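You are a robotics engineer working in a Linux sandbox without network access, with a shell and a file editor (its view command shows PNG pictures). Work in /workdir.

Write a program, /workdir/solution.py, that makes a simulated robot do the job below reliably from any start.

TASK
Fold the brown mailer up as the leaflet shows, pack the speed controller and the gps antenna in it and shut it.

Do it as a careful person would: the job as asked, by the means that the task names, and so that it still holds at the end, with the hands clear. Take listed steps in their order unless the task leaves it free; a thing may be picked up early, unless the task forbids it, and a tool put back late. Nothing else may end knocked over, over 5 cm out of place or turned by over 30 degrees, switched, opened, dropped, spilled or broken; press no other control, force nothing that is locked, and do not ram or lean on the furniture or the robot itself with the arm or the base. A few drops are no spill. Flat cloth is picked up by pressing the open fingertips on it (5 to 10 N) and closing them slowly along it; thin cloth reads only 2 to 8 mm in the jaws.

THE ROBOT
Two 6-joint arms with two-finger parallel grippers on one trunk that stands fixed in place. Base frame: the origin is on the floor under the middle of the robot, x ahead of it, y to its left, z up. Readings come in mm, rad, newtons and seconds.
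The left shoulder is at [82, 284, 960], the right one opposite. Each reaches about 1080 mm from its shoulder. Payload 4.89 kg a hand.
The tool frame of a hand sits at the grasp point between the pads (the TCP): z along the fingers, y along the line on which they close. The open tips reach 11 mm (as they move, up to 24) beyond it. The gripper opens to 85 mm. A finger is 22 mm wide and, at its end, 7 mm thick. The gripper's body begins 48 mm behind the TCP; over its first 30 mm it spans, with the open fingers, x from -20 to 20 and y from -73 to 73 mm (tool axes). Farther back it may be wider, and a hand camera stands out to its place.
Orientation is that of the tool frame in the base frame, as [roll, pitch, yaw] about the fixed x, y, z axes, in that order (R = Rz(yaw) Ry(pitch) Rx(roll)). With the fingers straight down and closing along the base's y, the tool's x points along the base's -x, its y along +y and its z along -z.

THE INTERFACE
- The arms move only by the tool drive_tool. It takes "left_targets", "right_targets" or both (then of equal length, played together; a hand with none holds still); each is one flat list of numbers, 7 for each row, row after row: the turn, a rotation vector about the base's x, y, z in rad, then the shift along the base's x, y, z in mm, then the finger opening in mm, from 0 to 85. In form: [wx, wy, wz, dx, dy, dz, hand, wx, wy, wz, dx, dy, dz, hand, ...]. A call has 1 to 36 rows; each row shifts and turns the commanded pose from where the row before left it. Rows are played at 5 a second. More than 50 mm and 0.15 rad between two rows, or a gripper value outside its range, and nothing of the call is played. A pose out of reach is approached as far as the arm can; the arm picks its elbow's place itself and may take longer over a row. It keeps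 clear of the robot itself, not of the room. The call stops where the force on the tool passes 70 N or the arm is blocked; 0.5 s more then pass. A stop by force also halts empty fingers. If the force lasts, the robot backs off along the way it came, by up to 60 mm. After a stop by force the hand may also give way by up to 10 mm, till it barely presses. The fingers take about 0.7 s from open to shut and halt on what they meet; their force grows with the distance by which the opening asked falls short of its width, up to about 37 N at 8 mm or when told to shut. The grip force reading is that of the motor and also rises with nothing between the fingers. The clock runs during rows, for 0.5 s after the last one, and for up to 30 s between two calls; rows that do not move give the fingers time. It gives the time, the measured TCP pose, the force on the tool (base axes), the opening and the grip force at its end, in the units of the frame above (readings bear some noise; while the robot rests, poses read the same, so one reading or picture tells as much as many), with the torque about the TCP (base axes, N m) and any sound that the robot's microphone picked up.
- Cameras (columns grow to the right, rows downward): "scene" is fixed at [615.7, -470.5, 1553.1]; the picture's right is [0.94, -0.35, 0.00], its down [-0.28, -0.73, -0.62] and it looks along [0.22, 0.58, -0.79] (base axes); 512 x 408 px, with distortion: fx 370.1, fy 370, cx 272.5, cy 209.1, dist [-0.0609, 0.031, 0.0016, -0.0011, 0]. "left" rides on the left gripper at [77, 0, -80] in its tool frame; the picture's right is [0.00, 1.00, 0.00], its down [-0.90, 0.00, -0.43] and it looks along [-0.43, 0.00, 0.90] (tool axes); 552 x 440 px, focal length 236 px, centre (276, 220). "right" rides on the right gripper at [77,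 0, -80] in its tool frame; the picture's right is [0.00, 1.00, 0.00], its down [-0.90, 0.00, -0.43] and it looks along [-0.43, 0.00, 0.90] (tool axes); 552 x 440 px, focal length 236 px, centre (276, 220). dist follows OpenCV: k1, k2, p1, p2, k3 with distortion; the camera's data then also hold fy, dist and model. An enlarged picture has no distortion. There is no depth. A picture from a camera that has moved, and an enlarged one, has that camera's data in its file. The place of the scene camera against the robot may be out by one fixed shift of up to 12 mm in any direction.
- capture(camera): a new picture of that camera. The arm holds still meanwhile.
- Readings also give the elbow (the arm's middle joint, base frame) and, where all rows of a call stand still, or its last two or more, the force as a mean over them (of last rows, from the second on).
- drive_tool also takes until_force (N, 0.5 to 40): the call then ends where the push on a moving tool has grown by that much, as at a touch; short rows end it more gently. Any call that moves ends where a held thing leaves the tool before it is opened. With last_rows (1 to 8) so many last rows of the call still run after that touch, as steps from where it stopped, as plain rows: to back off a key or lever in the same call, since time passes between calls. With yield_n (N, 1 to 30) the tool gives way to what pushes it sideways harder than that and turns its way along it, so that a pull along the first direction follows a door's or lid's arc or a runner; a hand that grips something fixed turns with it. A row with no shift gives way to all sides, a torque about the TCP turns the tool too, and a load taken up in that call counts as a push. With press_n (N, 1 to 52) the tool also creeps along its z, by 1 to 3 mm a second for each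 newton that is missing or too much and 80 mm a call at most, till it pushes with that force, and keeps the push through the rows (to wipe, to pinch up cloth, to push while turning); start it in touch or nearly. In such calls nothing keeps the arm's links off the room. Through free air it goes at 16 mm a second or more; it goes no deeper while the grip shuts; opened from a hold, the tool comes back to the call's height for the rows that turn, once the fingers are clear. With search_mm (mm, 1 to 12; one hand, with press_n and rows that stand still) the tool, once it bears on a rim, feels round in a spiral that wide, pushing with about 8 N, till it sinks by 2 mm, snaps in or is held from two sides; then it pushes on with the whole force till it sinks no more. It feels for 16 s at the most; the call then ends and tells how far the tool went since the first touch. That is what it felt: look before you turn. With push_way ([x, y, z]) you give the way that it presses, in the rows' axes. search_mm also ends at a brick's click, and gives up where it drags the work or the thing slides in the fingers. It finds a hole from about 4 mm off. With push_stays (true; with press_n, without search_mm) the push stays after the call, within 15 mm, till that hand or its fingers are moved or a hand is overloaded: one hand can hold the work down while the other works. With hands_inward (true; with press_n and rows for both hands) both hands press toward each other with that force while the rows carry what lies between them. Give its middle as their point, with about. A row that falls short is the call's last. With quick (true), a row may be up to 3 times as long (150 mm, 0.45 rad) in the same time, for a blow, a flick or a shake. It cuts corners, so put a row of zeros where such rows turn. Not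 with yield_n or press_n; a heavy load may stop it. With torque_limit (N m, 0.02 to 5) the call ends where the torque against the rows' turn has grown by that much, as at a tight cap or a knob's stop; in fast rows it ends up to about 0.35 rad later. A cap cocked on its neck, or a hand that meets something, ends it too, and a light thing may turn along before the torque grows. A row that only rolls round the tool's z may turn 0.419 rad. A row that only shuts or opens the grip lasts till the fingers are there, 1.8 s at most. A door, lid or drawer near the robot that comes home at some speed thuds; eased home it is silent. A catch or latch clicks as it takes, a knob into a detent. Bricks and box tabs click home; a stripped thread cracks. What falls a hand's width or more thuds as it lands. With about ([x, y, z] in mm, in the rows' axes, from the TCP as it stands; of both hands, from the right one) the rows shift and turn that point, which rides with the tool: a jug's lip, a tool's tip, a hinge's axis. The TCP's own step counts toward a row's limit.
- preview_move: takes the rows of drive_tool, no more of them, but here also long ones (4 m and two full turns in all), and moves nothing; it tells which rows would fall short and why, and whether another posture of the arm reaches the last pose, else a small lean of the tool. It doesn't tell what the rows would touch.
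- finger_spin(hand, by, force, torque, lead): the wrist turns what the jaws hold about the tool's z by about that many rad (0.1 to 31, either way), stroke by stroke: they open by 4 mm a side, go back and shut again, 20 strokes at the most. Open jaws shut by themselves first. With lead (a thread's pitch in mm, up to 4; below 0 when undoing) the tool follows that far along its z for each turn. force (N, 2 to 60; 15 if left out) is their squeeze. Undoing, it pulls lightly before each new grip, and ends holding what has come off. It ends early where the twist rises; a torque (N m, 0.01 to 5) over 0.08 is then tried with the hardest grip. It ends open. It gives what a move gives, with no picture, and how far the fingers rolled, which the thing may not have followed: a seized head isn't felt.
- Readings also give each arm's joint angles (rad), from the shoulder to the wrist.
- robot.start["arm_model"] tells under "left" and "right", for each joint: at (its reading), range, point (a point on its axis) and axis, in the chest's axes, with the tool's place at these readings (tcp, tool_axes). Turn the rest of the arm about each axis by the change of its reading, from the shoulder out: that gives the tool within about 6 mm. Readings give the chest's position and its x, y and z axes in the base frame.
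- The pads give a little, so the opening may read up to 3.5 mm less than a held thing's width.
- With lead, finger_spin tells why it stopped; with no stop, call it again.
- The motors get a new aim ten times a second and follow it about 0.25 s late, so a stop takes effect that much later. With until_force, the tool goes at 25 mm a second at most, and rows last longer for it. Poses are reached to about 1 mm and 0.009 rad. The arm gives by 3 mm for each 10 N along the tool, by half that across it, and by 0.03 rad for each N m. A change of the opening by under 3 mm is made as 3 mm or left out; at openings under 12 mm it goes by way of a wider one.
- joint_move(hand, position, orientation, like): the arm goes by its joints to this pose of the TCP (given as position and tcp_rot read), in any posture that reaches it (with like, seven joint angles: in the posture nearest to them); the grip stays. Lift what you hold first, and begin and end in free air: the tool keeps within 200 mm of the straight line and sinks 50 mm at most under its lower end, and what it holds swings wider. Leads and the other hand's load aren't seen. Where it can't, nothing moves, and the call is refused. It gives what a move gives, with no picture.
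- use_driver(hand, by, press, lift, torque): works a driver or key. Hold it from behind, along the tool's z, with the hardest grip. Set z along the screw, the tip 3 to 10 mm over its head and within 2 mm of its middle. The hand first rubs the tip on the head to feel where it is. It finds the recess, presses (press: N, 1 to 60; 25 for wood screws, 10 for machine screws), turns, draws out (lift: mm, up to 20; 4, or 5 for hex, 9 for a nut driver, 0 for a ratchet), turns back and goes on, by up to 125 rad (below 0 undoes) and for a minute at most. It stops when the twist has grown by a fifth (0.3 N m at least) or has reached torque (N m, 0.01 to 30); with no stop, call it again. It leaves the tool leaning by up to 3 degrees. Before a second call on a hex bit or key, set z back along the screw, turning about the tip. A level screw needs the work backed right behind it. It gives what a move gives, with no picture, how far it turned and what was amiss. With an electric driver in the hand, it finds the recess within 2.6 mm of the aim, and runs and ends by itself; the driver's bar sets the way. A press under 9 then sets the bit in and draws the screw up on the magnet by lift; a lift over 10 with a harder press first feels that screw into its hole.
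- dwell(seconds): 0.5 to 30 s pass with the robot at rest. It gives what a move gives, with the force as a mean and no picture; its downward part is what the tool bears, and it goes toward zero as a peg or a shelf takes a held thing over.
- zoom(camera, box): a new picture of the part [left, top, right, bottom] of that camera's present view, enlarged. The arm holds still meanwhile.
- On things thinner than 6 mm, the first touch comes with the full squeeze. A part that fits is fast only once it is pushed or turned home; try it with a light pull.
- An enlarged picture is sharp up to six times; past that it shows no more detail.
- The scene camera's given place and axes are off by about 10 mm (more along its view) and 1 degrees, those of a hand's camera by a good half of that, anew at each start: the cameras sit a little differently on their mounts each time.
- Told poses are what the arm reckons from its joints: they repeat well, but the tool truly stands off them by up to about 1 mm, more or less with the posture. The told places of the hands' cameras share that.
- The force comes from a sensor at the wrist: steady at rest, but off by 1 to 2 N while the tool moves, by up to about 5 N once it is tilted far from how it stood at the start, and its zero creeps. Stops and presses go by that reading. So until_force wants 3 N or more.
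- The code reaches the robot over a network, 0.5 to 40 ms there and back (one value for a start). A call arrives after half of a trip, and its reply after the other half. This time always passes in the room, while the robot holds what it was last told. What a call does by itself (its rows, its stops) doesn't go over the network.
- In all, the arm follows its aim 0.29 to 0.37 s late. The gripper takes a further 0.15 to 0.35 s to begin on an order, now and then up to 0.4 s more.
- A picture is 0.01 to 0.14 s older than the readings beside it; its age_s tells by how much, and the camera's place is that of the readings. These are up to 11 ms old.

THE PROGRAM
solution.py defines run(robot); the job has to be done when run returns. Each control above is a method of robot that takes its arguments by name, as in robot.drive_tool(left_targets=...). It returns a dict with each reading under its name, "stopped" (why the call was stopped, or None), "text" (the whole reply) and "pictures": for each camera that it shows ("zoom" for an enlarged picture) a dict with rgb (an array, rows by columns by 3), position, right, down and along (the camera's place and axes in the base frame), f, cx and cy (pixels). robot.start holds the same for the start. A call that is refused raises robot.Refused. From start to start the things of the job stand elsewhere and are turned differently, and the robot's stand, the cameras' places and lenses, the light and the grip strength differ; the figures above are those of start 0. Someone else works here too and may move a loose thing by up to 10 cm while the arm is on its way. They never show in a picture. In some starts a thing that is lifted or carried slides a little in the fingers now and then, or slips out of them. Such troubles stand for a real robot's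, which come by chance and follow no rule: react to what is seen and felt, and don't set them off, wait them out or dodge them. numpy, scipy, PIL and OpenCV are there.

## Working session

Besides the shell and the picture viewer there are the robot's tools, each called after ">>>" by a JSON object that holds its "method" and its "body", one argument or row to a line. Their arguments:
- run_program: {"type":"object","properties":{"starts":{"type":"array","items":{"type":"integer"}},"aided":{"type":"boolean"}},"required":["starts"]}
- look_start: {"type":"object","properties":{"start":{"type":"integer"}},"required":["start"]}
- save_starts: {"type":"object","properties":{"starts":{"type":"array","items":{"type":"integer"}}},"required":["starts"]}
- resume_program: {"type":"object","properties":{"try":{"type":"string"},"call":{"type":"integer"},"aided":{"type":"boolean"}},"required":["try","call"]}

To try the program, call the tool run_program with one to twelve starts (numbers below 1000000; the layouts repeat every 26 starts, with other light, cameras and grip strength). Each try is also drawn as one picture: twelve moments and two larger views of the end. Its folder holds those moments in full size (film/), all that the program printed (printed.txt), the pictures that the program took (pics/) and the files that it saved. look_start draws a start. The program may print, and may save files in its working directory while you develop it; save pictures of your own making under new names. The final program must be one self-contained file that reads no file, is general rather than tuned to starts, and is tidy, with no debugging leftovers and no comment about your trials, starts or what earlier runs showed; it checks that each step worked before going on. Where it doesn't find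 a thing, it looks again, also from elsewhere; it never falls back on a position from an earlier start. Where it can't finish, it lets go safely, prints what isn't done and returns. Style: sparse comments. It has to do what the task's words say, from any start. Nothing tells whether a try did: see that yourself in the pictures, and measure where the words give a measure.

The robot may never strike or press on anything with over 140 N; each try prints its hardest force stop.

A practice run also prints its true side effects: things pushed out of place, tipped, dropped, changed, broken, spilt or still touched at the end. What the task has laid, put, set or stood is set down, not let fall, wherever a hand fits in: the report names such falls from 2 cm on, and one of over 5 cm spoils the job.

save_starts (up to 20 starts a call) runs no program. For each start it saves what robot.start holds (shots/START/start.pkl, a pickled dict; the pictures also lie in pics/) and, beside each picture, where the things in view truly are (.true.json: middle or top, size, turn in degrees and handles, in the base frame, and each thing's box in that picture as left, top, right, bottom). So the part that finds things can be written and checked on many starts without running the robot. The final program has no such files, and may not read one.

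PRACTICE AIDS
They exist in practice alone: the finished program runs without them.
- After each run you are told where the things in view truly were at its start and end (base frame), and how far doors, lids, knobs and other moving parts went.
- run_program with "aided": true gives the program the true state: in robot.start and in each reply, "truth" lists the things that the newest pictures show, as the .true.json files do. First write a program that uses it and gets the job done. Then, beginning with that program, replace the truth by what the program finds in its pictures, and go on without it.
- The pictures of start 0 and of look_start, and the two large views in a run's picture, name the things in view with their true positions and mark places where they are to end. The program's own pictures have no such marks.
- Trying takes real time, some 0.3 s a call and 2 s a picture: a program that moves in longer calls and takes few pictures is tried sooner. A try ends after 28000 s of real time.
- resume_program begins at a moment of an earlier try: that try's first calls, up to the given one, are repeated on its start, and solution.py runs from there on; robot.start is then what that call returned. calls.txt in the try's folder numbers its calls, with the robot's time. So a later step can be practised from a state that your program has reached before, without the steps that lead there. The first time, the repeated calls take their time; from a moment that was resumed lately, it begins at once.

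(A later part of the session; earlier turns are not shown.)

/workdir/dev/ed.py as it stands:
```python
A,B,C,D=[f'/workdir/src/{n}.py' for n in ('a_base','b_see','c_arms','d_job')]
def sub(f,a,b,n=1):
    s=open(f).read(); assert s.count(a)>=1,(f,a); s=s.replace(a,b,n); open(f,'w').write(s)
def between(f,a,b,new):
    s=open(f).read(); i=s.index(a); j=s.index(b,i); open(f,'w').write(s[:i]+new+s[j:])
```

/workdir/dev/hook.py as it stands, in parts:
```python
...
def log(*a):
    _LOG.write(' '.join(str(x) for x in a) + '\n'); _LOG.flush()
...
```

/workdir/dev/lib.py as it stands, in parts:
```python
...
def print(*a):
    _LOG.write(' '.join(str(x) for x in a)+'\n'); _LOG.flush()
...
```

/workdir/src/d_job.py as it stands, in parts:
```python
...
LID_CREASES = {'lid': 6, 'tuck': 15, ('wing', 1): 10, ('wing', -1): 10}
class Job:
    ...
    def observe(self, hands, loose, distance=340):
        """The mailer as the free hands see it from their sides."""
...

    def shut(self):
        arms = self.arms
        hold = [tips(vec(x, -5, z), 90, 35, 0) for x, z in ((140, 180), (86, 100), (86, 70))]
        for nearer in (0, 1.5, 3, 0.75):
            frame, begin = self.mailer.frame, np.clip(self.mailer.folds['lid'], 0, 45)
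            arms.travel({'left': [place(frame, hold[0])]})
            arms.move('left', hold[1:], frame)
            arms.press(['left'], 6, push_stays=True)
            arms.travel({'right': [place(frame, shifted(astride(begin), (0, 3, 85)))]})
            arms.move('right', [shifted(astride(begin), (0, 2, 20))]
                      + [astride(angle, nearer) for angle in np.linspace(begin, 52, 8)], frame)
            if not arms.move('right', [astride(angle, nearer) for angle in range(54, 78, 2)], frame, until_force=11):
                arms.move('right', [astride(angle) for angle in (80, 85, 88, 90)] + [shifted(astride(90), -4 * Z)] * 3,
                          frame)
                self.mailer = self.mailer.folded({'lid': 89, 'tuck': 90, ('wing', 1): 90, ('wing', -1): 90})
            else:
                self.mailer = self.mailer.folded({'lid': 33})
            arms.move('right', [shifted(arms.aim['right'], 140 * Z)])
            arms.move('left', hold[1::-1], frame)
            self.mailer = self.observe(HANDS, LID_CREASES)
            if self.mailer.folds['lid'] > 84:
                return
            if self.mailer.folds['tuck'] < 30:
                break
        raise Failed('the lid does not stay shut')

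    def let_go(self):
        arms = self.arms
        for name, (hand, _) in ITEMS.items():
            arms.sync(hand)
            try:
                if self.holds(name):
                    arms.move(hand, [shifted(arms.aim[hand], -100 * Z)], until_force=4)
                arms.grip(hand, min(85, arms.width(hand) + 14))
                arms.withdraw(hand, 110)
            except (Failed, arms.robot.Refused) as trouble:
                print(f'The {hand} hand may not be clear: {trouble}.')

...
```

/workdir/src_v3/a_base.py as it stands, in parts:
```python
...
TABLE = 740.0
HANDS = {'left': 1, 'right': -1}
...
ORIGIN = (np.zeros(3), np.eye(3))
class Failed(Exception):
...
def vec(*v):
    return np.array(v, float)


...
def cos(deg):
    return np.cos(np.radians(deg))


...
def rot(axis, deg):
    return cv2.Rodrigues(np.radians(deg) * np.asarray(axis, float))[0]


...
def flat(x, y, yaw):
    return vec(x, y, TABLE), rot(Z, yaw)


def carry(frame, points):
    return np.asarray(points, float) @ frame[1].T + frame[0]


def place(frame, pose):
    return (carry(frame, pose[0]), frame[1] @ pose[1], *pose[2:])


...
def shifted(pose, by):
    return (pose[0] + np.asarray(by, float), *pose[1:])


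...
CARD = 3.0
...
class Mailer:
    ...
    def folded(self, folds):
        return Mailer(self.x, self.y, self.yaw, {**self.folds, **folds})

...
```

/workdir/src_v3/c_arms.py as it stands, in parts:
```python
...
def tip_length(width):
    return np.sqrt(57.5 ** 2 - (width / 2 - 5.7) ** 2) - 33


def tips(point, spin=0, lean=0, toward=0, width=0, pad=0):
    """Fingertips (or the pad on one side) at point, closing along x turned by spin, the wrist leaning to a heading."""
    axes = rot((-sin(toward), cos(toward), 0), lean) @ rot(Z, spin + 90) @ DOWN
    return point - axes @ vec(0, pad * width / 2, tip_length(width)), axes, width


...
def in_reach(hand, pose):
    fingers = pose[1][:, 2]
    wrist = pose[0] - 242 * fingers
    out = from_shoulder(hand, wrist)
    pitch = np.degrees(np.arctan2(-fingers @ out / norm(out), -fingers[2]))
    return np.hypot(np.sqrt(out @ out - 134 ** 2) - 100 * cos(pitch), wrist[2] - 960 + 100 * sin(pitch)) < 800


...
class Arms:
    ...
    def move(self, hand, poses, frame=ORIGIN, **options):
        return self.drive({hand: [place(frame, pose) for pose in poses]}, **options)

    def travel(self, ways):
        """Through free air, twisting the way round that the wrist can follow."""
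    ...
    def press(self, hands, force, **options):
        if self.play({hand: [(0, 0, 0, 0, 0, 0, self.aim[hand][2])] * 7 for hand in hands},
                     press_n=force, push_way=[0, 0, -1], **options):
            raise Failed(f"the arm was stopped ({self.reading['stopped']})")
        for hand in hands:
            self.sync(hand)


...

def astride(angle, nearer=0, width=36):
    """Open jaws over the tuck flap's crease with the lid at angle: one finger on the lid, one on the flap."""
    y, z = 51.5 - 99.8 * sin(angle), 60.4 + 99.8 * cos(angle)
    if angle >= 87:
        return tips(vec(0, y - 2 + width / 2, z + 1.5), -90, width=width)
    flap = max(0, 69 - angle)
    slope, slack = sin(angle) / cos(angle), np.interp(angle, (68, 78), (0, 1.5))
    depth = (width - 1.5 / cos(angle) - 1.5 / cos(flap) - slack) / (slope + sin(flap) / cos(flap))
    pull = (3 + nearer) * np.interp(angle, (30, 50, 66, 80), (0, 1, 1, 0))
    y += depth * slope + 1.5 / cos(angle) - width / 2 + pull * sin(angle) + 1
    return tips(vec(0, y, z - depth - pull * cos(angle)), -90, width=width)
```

```bash
cd /workdir && python3 - <<'E'
exec(open('dev/ed.py').read())
s=open(C).read(); i=s.index('def astride(')
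open(C,'w').write(s[:i]+'''def on_lid(angle, radius, above=CARD / 2):
    return vec(0, 51.5, 60.4) + rot(X, angle) @ (0, above, radius)


def astride(lid, flap, lean, lever=33):
    """One fingertip on the lid, the other on the tuck flap, bending the crease between them to flap."""
    point = on_lid(lid, 99.8, 0) + rot(X, lid + flap) @ (0, CARD / 2, lever)
    width = (on_lid(lid, 0) - point) @ rot(X, lid)[:, 1] / cos(lid - lean)
    return tips(point, -90, lean, -90, width, -1)


def shut_path():
    """Brings the lid down with the flap bent well in, and lets the flap go once it is behind the front wall."""
    start = astride(0, 114, 0, 36)
    way = [shifted(start, (0, 3, 85)), shifted(start, (0, 2, 20)), start]
    way += [astride(lid, min(117, 182 - lid), lid / 5.5) for lid in range(6, 69, 3)]
    way += [tips(on_lid(lid, 42), -90, lean, -90, width, 1)
            for lid, lean, width in ((71, 9, 64), (74, 5, 72), (80, 0, 74), (86, 0, 74), (92, 0, 74), (92, 0, 74))]
    return way + [shifted(way[-1], 150 * Z)]

''')
between(D,"    def shut(self):","    def let_go(self):",'''    def press_lid(self):
        """Presses the lid down at its front edge. Tells whether it went down level."""
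        arms, frame, over = self.arms, self.mailer.frame, tips(vec(0, -36, 80), -90)
        arms.travel({'right': [place(frame, shifted(over, 60 * Z)), place(frame, over)]})
        arms.press(['right'], 8)
        height = arms.aim['right'][0][2] - tip_length(0) - TABLE
        arms.move('right', [shifted(over, 100 * Z)], frame)
        return height < on_lid(88, 87)[2]

    def shut(self):
        arms, frame, path = self.arms, self.mailer.frame, shut_path()
        hold = [tips(vec(x, -5, z), 90, 35, 0) for x, z in ((140, 180), (86, 100), (86, 70))]
        arms.travel({'left': [place(frame, hold[0])]})
        arms.move('left', hold[1:], frame)
        arms.press(['left'], 12, push_stays=True)
        arms.travel({'right': [place(frame, path[0])]})
        arms.move('right', path[1:], frame)
        arms.move('left', hold[1::-1], frame)
        self.mailer = self.mailer.folded({'lid': 89, 'tuck': 90, ('wing', 1): 90, ('wing', -1): 90})
        self.mailer = self.observe(HANDS, LID_CREASES)
        if self.mailer.folds['lid'] < 70 or not self.press_lid():
            raise Failed('the lid does not stay shut')

''')
E
cat > tmp/t6.py <<'E'
exec(open('tmp/v.py').read()); exec(open('src/c_arms.py').read())
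for p in shut_path():
    L=tip_length(p[2]); print(carry(p,(0,-p[2]/2,L))[1:],carry(p,(0,p[2]/2,L))[1:],round(p[2],1),round(np.degrees(np.arcsin(p[1][1,2])),1), [in_reach('right',place(flat(x,0,90),p)) for x in (712,745,775)])
E
python3 tmp/t6.py; cat > dev/x4.py <<'E'
def experiment(job):
    arms=job.arms; move=arms.move
    def slow(hand,poses,frame=ORIGIN,**k):
        if len(poses)<20: return move(hand,poses,frame,**k)
        for a,b in ((0,2),(2,10),(10,16),(16,18),(18,20),(20,21),(21,23),(23,25),(25,29),(29,99)):
            move(hand,poses[a:b],frame); L,T=SPY.T['lid']['now'],SPY.T['tuck flap']['now']
            log('        L %.1f T %.1f tip'%(L,T),(on_lid(L,99.8,0)+rot(X,L+T)@(0,0,50.5))[1:])
    arms.move=slow
    job.shut(); log('lid',SPY.T['lid']['now'])
E
python3 dev/build.py exp 048_start12 7 dev/x4.py; sed -n 1,60p dev/mock.py | head -5
```

```text
[ 21.  231.9] [ 56.  231.9] 35.0 0.0 [np.True_, np.True_, np.True_]
[ 20.  166.9] [ 55.  166.9] 35.0 0.0 [np.True_, np.True_, np.True_]
[ 18.  146.9] [ 53.  146.9] 35.0 0.0 [np.True_, np.True_, np.True_]
[ 12.6 142.9] [ 44.3 143.5] 31.7 1.1 [np.True_, np.True_, np.True_]
[  8.3 140.8] [ 40.1 141.7] 31.8 1.6 [np.True_, np.True_, np.True_]
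[  4.2 138.4] [ 36.2 139.6] 32.1 2.2 [np.True_, np.True_, np.True_]
[  0.1 135.8] [ 32.4 137.4] 32.3 2.7 [np.True_, np.True_, np.True_]
[ -3.7 133. ] [ 28.9 134.9] 32.7 3.3 [np.True_, np.True_, np.True_]
[ -7.5 130.1] [ 25.5 132.3] 33.1 3.8 [np.True_, np.True_, np.True_]
[-11.  126.9] [ 22.4 129.4] 33.5 4.4 [np.True_, np.True_, np.True_]
[-14.4 123.5] [ 19.5 126.4] 34.1 4.9 [np.True_, np.True_, np.True_]
[-17.6 120. ] [ 16.9 123.3] 34.7 5.5 [np.True_, np.True_, np.True_]
[-20.7 116.3] [ 14.6 120. ] 35.4 6.0 [np.True_, np.True_, np.True_]
[-23.5 112.4] [ 12.6 116.6] 36.3 6.5 [np.True_, np.True_, np.True_]
[-26.1 108.4] [ 10.8 113. ] 37.2 7.1 [np.True_, np.True_, np.True_]
[-28.5 104.3] [  9.4 109.4] 38.3 7.6 [np.True_, np.True_, np.True_]
[-30.7 100. ] [  8.4 105.7] 39.5 8.2 [np.True_, np.True_, np.True_]
[-32.7  95.7] [  7.7 101.9] 40.8 8.7 [np.True_, np.True_, np.True_]
[-34.4  91.2] [ 7.4 98.1] 42.3 9.3 [np.True_, np.True_, np.True_]
[-35.9  86.7] [ 7.5 94.2] 44.0 9.8 [np.True_, np.True_, np.True_]
[-37.1  82.1] [ 8.1 90.4] 46.0 10.4 [np.True_, np.True_, np.True_]
[-38.2  77.4] [ 9.2 86.6] 48.2 10.9 [np.True_, np.True_, np.True_]
[-38.9  72.7] [10.9 82.8] 50.8 11.5 [np.True_, np.True_, np.True_]
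[-40.  68.] [12.9 79.2] 54.1 12.0 [np.True_, np.True_, np.True_]
[-50.9  65.5] [12.3 75.5] 64 9.0 [np.True_, np.True_, np.True_]
[-60.2  67.1] [11.5 73.4] 72 5.0 [np.True_, np.True_, np.True_]
[-63.6  69.2] [10.4 69.2] 74 0.0 [np.True_, np.True_, np.True_]
[-64.3  64.8] [ 9.7 64.8] 74 0.0 [np.True_, np.True_, np.True_]
[-64.5  60.4] [ 9.5 60.4] 74 0.0 [np.True_, np.True_, np.True_]
[-64.5  60.4] [ 9.5 60.4] 74 0.0 [np.True_, np.True_, np.True_]
[-64.5 210.4] [  9.5 210.4] 74 0.0 [np.True_, np.True_, np.True_]
runs/048_start12/state7.pkl call 215
import sys,os,glob,json,pickle,inspect
os.chdir('/workdir'); sys.path.insert(0,'dev')
import geo
exec(''.join(open(f).read() for f in sorted(glob.glob('src/*.py'))))
np.set_printoptions(precision=0,suppress=True,linewidth=160)
```

```bash
cd /workdir && wc -l src/*.py && cat dev/x4.py
```

```text
  162 src/a_base.py
  213 src/b_see.py
  239 src/c_arms.py
  547 src/d_job.py
 1161 total
def experiment(job):
    arms=job.arms; move=arms.move
    def slow(hand,poses,frame=ORIGIN,**k):
        if len(poses)<20: return move(hand,poses,frame,**k)
        for a,b in ((0,2),(2,10),(10,16),(16,18),(18,20),(20,21),(21,23),(23,25),(25,29),(29,99)):
            move(hand,poses[a:b],frame); L,T=SPY.T['lid']['now'],SPY.T['tuck flap']['now']
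            log('        L %.1f T %.1f tip'%(L,T),(on_lid(L,99.8,0)+rot(X,L+T)@(0,0,50.5))[1:])
    arms.move=slow
    job.shut(); log('lid',SPY.T['lid']['now'])
```

```bash
cd /workdir && cat src/a_base.py src/c_arms.py
```

```text
"""Folds the mailer, packs the speed controller and the GPS antenna in it and shuts it.

Lengths are in mm, angles in degrees. A frame is (origin, axes), a pose is (TCP, tool axes, opening).
The mailer's frame lies under the middle of its bottom panel, with y toward the lid and z up.
"""
import re

import cv2
import numpy as np
from scipy.optimize import least_squares
from scipy.spatial.transform import Rotation

TABLE = 740.0
HANDS = {'left': 1, 'right': -1}
HAND_ON = {1: 'left', -1: 'right'}
DOWN = np.diag([-1.0, 1.0, -1.0])
X, Y, Z = np.eye(3)
ORIGIN = (np.zeros(3), np.eye(3))


class Failed(Exception):
    pass


def vec(*v):
    return np.array(v, float)


def norm(v):
    return float(np.linalg.norm(v))


def sin(deg):
    return np.sin(np.radians(deg))


def cos(deg):
    return np.cos(np.radians(deg))


def wrap(deg):
    return (deg + 180) % 360 - 180


def rot(axis, deg):
    return cv2.Rodrigues(np.radians(deg) * np.asarray(axis, float))[0]


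def heading(v):
    return np.degrees(np.arctan2(v[1], v[0]))


def flat(x, y, yaw):
    return vec(x, y, TABLE), rot(Z, yaw)


def carry(frame, points):
    return np.asarray(points, float) @ frame[1].T + frame[0]


def place(frame, pose):
    return (carry(frame, pose[0]), frame[1] @ pose[1], *pose[2:])


def relative(frame, pose):
    return (frame[1].T @ (pose[0] - frame[0]), frame[1].T @ pose[1], *pose[2:])


def shifted(pose, by):
    return (pose[0] + np.asarray(by, float), *pose[1:])


def backed(pose, by):
    return shifted(pose, -by * pose[1][:, 2])


def opened(pose, width):
    return (*pose[:2], width)


def swung(pose, point, axis, deg):
    turn = rot(axis, deg)
    return (point + turn @ (pose[0] - point), turn @ pose[1], *pose[2:])


# ---------------------------------------------------------------- the mailer's shape

CARD = 3.0
FRONT = vec(0, -51.5, 1.5)
BACK = vec(0, 51.5, 1.5)
MIDDLE = vec(0, 51.5, 0)


def make_panels():
    """name: (parent, point on the crease, its axis, outline in the flat blank)"""
    def both(half):
        return half + [(-x, y) for x, y in half[::-1]]

    panels = {
        'bottom': (None, BACK, -X, both([(83.3, -51.5), (83.3, 51.5)])),
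        'front': ('bottom', FRONT, -X, both([(80, -51.5), (80, -109.5)])),
        'back': ('bottom', BACK, X, both([(80, 51.5), (80, 110.4)])),
        'lid': ('back', vec(0, 110.4, 1.5), X, both([(72, 110.4), (72, 210.2)])),
        'tuck': ('lid', vec(0, 210.2, 1.5), X, both([(67, 210.2), (67, 244), (61.5, 254.5), (50, 260.7)]))}
    ear = [(80, 54.5), (122, 54.5), (126, 58), (126, 92), (102, 106.3), (80, 107.4)]
    wing = [(72, 111), (80, 113), (97, 123), (110, 137), (121, 154), (121, 184.5), (72, 201.5)]
    for s in (1, -1):
        for name, parent, crease, outline in (
                ('front ear', 'front', 80, [(x, -y) for x, y in ear]),
                ('back ear', 'back', 80, ear),
                ('outer', 'bottom', 83.3, [(83.3, -52), (142.3, -52), (142.3, 52), (83.3, 52)]),
                ('top', ('outer', s), 142.3, [(142.3, -48), (149, -48), (149, 48), (142.3, 48)]),
                ('inner', ('top', s), 149, [(149, -48), (204.6, -45), (204.6, 45), (149, 48)]),
                ('wing', 'lid', 72, wing)):
            panels[name, s] = (parent, vec(s * crease, 0, 1.5), -s * Y, [(s * x, y) for x, y in outline])
    return panels


def along_rim(corners):
    points = []
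    for face in np.split(corners, 2):
        for a, b in zip(face, np.roll(face, 1, 0)):
            n = max(1, round(norm(b - a) / 4))
            points.append(a + np.outer((np.arange(n) + 0.5) / n, b - a))
    return np.vstack(points)


PANELS = make_panels()
CORNERS = {name: np.array([(x, y, z) for z in (0, CARD) for x, y in p[3]]) for name, p in PANELS.items()}
RIMS = {name: along_rim(corners) for name, corners in CORNERS.items()}


class Mailer:
    """A place on the table and the angle of each crease; 'bottom' is the tilt about the back crease."""

    def __init__(self, x, y, yaw, folds=()):
        self.x, self.y, self.yaw, self.folds = x, y, yaw, dict(folds)
        self.frame = flat(x, y, yaw)
        self.middle = carry(self.frame, MIDDLE)
        self.panel = {None: self.frame}
        for name, (parent, point, axis, _) in PANELS.items():
            self.panel[name] = self.panel[parent]
            if self.folds.get(name):
                self.panel[name] = place(self.panel[parent], swung(ORIGIN, point, axis, self.folds[name]))

    @staticmethod
    def around(middle, yaw, folds=()):
        return Mailer(*(middle[:2] - (rot(Z, yaw) @ MIDDLE)[:2]), yaw, folds)

    def moved(self, dx, dy, turn):
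        return Mailer.around(self.middle + (dx, dy, 0), self.yaw + turn, self.folds)

    def folded(self, folds):
        return Mailer(self.x, self.y, self.yaw, {**self.folds, **folds})

    def slabs(self):
        return [carry(self.panel[name], corners) for name, corners in CORNERS.items()]

    def rim(self):
        return np.vstack([carry(self.panel[name], points) for name, points in RIMS.items()])


# ---------------------------------------------------------------- moving

def tip_length(width):
    return np.sqrt(57.5 ** 2 - (width / 2 - 5.7) ** 2) - 33


def tips(point, spin=0, lean=0, toward=0, width=0, pad=0):
    """Fingertips (or the pad on one side) at point, closing along x turned by spin, the wrist leaning to a heading."""
    axes = rot((-sin(toward), cos(toward), 0), lean) @ rot(Z, spin + 90) @ DOWN
    return point - axes @ vec(0, pad * width / 2, tip_length(width)), axes, width


def lookout(target, distance, twist, pitch=0, lean=0):
    """The pose from which the hand's camera sees target clear of the fingers."""
    axes = rot(Y, -pitch) @ rot(X, -lean) @ rot(Z, twist) @ DOWN
    return target - axes @ (distance * vec(-sin(17), 0, cos(17)) + (77, 0, -80)), axes, 85


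def from_shoulder(hand, point):
    return (point - (60, 420 * HANDS[hand], 0)) * (1, 1, 0)


def in_reach(hand, pose):
    fingers = pose[1][:, 2]
    wrist = pose[0] - 242 * fingers
    out = from_shoulder(hand, wrist)
    pitch = np.degrees(np.arctan2(-fingers @ out / norm(out), -fingers[2]))
    return np.hypot(np.sqrt(out @ out - 134 ** 2) - 100 * cos(pitch), wrist[2] - 960 + 100 * sin(pitch)) < 800


def drawn_in(hand, pose):
    while not in_reach(hand, pose):
        pose = shifted(pose, -0.01 * from_shoulder(hand, pose[0]))
    return pose


def room_for(pose, mailer):
    """The level distance from the fingers, their links and the camera to any card that stands higher."""
    half = pose[2] / 2
    parts = [(x, side * (half + out), z) for x in (-11, 11) for side in (-1, 1)
             for out, z in ((7, 18), (14, 5), (32, -30))] + [(x, 0, -90) for x in range(-60, 101, 20)]
    offsets = mailer.rim() - carry(pose, parts)[:, None]
    return np.linalg.norm(offsets[..., :2], axis=2).min(where=offsets[..., 2] > 5, initial=np.inf)


def turn_between(a, b):
    return Rotation.from_matrix(b[1] @ a[1].T).as_rotvec()


def straight(a, b, step):
    turn = turn_between(a, b)
    n = int(np.ceil(max(norm(b[0] - a[0]) / step, norm(turn) / 0.14, 1)))
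    return [(a[0] + t * (b[0] - a[0]), rot(turn, np.degrees(t)) @ a[1], a[2] + t * (b[2] - a[2]))
            for t in np.arange(1, n + 1) / n]


def swing_and_twist(pose, near):
    """The tool's tilt from the vertical as a rotation vector, and its twist about the vertical closest to near."""
    axis = np.cross(-Z, pose[1][:, 2])
    swing = axis / max(norm(axis), 1e-9) * np.degrees(np.arctan2(norm(axis), -pose[1][2, 2]))
    return np.append(swing, near + wrap(heading(rot(swing, -1) @ pose[1] @ -X) - near))


class Arms:
    def __init__(self, robot):
        self.robot, self.reading, self.clicks = robot, robot.start, 0
        self.aim = {hand: opened(self.measured(hand), np.clip(self.width(hand), 0, 85)) for hand in HANDS}

    def measured(self, hand):
        axes = Rotation.from_euler('xyz', self.reading[hand + '_tcp_rot']).as_matrix()
        return vec(*self.reading[hand + '_position']), axes

    def width(self, hand):
        return self.reading[hand + '_width']

    def sync(self, hand):
        self.aim[hand] = opened(self.measured(hand), self.aim[hand][2])

    def play(self, rows, **options):
        self.reading = self.robot.drive_tool(**{hand + '_targets': [float(v) for row in r for v in row]
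                                                for hand, r in rows.items()}, **options)
        self.clicks += 'click' in self.reading['text']
        return self.reading['stopped']

    def drive(self, ways, step=45, **options):
        """Leads each hand straight from pose to pose. Tells whether an until_force move ended at a touch."""
        fine = {hand: [pose for a, b in zip([self.aim[hand], *way], way) for pose in straight(a, b, step)]
                for hand, way in ways.items()}
        count = max(map(len, fine.values()))
        fine = {hand: way + way[-1:] * (count - len(way)) for hand, way in fine.items()}
        for first in range(0, count, 36):
            rows = {}
            for hand, way in fine.items():
                part = [self.aim[hand], *way[first:first + 36]]
                rows[hand] = [(*turn_between(a, b), *(b[0] - a[0]), b[2]) for a, b in zip(part, part[1:])]
                self.aim[hand] = part[-1]
            stopped = self.play(rows, **options)
            if stopped:
                row = re.search(r'in row (\d+)', self.reading['text'])
                done = first + int(row.group(1)) if row else count
                for hand, way in fine.items():
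                    self.aim[hand] = opened(self.measured(hand), way[min(done, count) - 1][2])
                if 'left the tool' in self.reading['text']:
                    return done < count and self.drive({h: way[done:] for h, way in fine.items()}, step, **options)
                if 'until_force' in options:
                    return True
                raise Failed(f'the arm was stopped ({stopped})')
        for hand in ways:
            if norm(self.measured(hand)[0] - self.aim[hand][0]) > 25 and 'press_n' not in options:
                raise Failed(f'the {hand} hand fell short')
        return False

    def move(self, hand, poses, frame=ORIGIN, **options):
        return self.drive({hand: [place(frame, pose) for pose in poses]}, **options)

    def travel(self, ways):
        """Through free air, twisting the way round that the wrist can follow."""
        glides = {}
        for hand, way in ways.items():
            self.sync(hand)
            joints, a, glides[hand] = np.degrees(self.reading[hand + '_joint angles']), self.aim[hand], []
            begin = swing_and_twist(a, HANDS[hand] * (joints[6] - joints[0]))
            for b in way:
                end = swing_and_twist(b, -20 * HANDS[hand])
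                n = int(np.ceil(max(norm(b[0] - a[0]) / 44, norm(end - begin) / 7.5, 1)))
                for t in np.arange(1, n + 1) / n:
                    *swing, twist = begin + t * (end - begin)
                    axes = rot(swing, 1) @ rot(Z, twist) @ DOWN
                    glides[hand].append((a[0] + t * (b[0] - a[0]), axes, a[2] + t * (b[2] - a[2])))
                a, begin = b, end
        self.drive(glides)

    def grip(self, hand, width):
        self.drive({hand: [opened(self.aim[hand], width)]})
        return self.width(hand)

    def withdraw(self, hand, by):
        self.drive({hand: [backed(self.aim[hand], by)]})

    def press(self, hands, force, **options):
        if self.play({hand: [(0, 0, 0, 0, 0, 0, self.aim[hand][2])] * 7 for hand in hands},
                     press_n=force, push_way=[0, 0, -1], **options):
            raise Failed(f"the arm was stopped ({self.reading['stopped']})")
        for hand in hands:
            self.sync(hand)


# ---------------------------------------------------------------- finger paths in the mailer's frame

def front_pinch(width=0, radius=15):
    """The right hand on the front wall, in the coordinates of the flat blank."""
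    return swung(tips(FRONT + (-42, 0, radius), -90, 25, 180, width), FRONT, X, 90)


def scoop_path():
    """One finger under the overhanging front wall, then up with it and in along it."""
    raised = swung(ORIGIN, FRONT, -X, 35)
    axes = place(raised, front_pinch())[1]
    lifting = [(vec(-42, y, z) - axes @ vec(0, -15, tip_length(30)), axes, 30) for y, z in (
        (-160, 70), (-150, 35), (-128, -13), (-99, -13), (-97, 0), (-92, 12), (-86, 22))]
    return lifting + [place(raised, pose) for pose in (
        shifted(front_pinch(16, 32), (0, 0, 6.5)), shifted(front_pinch(8, 20), (0, 0, 2.5)), front_pinch(6))]


def ear_path(s, wall, lean):
    """Sweeps the ear on side s of the front (-1) or back (1) wall, which leans out by lean, well past square."""
    path = []
    for angle, radius, height, bearing in ((-40, 40, 20, -10), (0, 32, 20, -5), (30, 30, 20, 0), (60, 30, 20, 5),
                                           (90, 30, 20, 10), (115, 32, 19, 15), (135, 33, 17, 20), (156, 33, 14, 25)):
        inward = radius * sin(angle)
        y, z = 51.5 + height * sin(lean) - inward * cos(lean), 1.5 + height * cos(lean) + inward * sin(lean)
        point = vec(s * (80 + radius * cos(angle)), wall * y, max(z, 13) - 2.5)
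        path.append(tips(point, s * 30, 45, 90 - s * (90 + wall * bearing)))
    clear = shifted(path[-1], (0, -8 * wall, 0))
    return [backed(path[0], 100), *path, clear, backed(clear, 110)]


def at_wall(s, x, z, width=0, y=5, lean=0, spin=2, tilt=22):
    """The inner pad's tip at x, z by side wall s, the hand tilted away from the back wall."""
    point = vec(s * x, y, z)
    return swung(tips(point, s * spin, lean, 90 - 90 * s, width, s), point, X, tilt)


def raise_path(s):
    """Stands the side flap up from behind while the mailer lies on its back."""
    behind = at_wall(s, 180, -40, spin=30, tilt=90)
    return [shifted(behind, (0, -100, 0)), behind] + [
        at_wall(s, 83.3 + 100 * cos(a) + gap * sin(a), 1.5 + 100 * sin(a) - gap * cos(a), 0, 5, lean, spin, tilt)
        for a, gap, lean, spin, tilt in ((10, 20, 3, 28, 88), (25, 20, 8, 25, 82), (45, 18, 15, 22, 70),
                                         (60, 16, 20, 20, 60), (75, 13, 22, 17, 52), (90, 11, 20, 15, 45))]


def roll_paths(s):
    """Bends the flap over the ears and down, then swings it upright from low down while the jaws rise."""
    over = [at_wall(s, 75, 100, 10, 5, 15, 12, 38), at_wall(s, 58, 92, 35, 5, 8, 8, 30),
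            at_wall(s, 47, 78, 60, 5, 0, 3, 25)]
    over += [at_wall(s, *p) for p in ((44, 64, 60), (44, 48, 60), (43, 32, 60), (44, 18, 56))]
    squeeze = [at_wall(s, *p) for p in ((50, 14, 46), (55, 14, 38), (59, 15, 32), (62, 17, 27), (65, 19, 23),
                                        (68, 22, 19), (71, 25, 14))]
    return over, [pose for pose in squeeze for _ in range(2)]


def wing_path(s):
    """Pushes low down, where it does not bend the lid, and waits for the crease to set."""
    path = [tips(vec(s * (72 + radius * cos(angle)), 51.5 - radius * sin(angle), z), s * 30, 45,
                 90 - s * (90 + bearing))
            for angle, radius, z, bearing in ((-45, 42, 90, -10), (0, 34, 90, -5), (30, 32, 90, 0), (60, 32, 90, 5),
                                              (90, 32, 91, 10), (115, 33, 94, 15), (135, 34, 97, 20),
                                              (160, 34, 98, 25))]
    clear = shifted(path[-1], (0, -12, 0))
    return [backed(path[0], 100), *path, *path[-1:] * 7, clear, backed(clear, 120)]


def tuck_path():
    sweep = [(51.5 - radius * sin(angle), 160.2 + radius * cos(angle))
             for angle, radius in ((-35, 42), (0, 33), (30, 33), (60, 33), (90, 33), (115, 33), (115, 33))]
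    return [tips(vec(-10, y, z), -90) for y, z in [(80, 235), *sweep, (18, 235)]]


def on_lid(angle, radius, above=CARD / 2):
    return vec(0, 51.5, 60.4) + rot(X, angle) @ (0, above, radius)


def astride(lid, flap, lean, lever=33):
    """One fingertip on the lid, the other on the tuck flap, bending the crease between them to flap."""
    point = on_lid(lid, 99.8, 0) + rot(X, lid + flap) @ (0, CARD / 2, lever)
    width = (on_lid(lid, 0) - point) @ rot(X, lid)[:, 1] / cos(lid - lean)
    return tips(point, -90, lean, -90, width, -1)


def shut_path():
    """Brings the lid down with the flap bent well in, and lets the flap go once it is behind the front wall."""
    start = astride(0, 114, 0, 36)
    way = [shifted(start, (0, 3, 85)), shifted(start, (0, 2, 20)), start]
    way += [astride(lid, min(117, 182 - lid), lid / 5.5) for lid in range(6, 69, 3)]
    way += [tips(on_lid(lid, 42), -90, lean, -90, width, 1)
            for lid, lean, width in ((71, 9, 64), (74, 5, 72), (80, 0, 74), (86, 0, 74), (92, 0, 74), (92, 0, 74))]
    return way + [shifted(way[-1], 150 * Z)]
```

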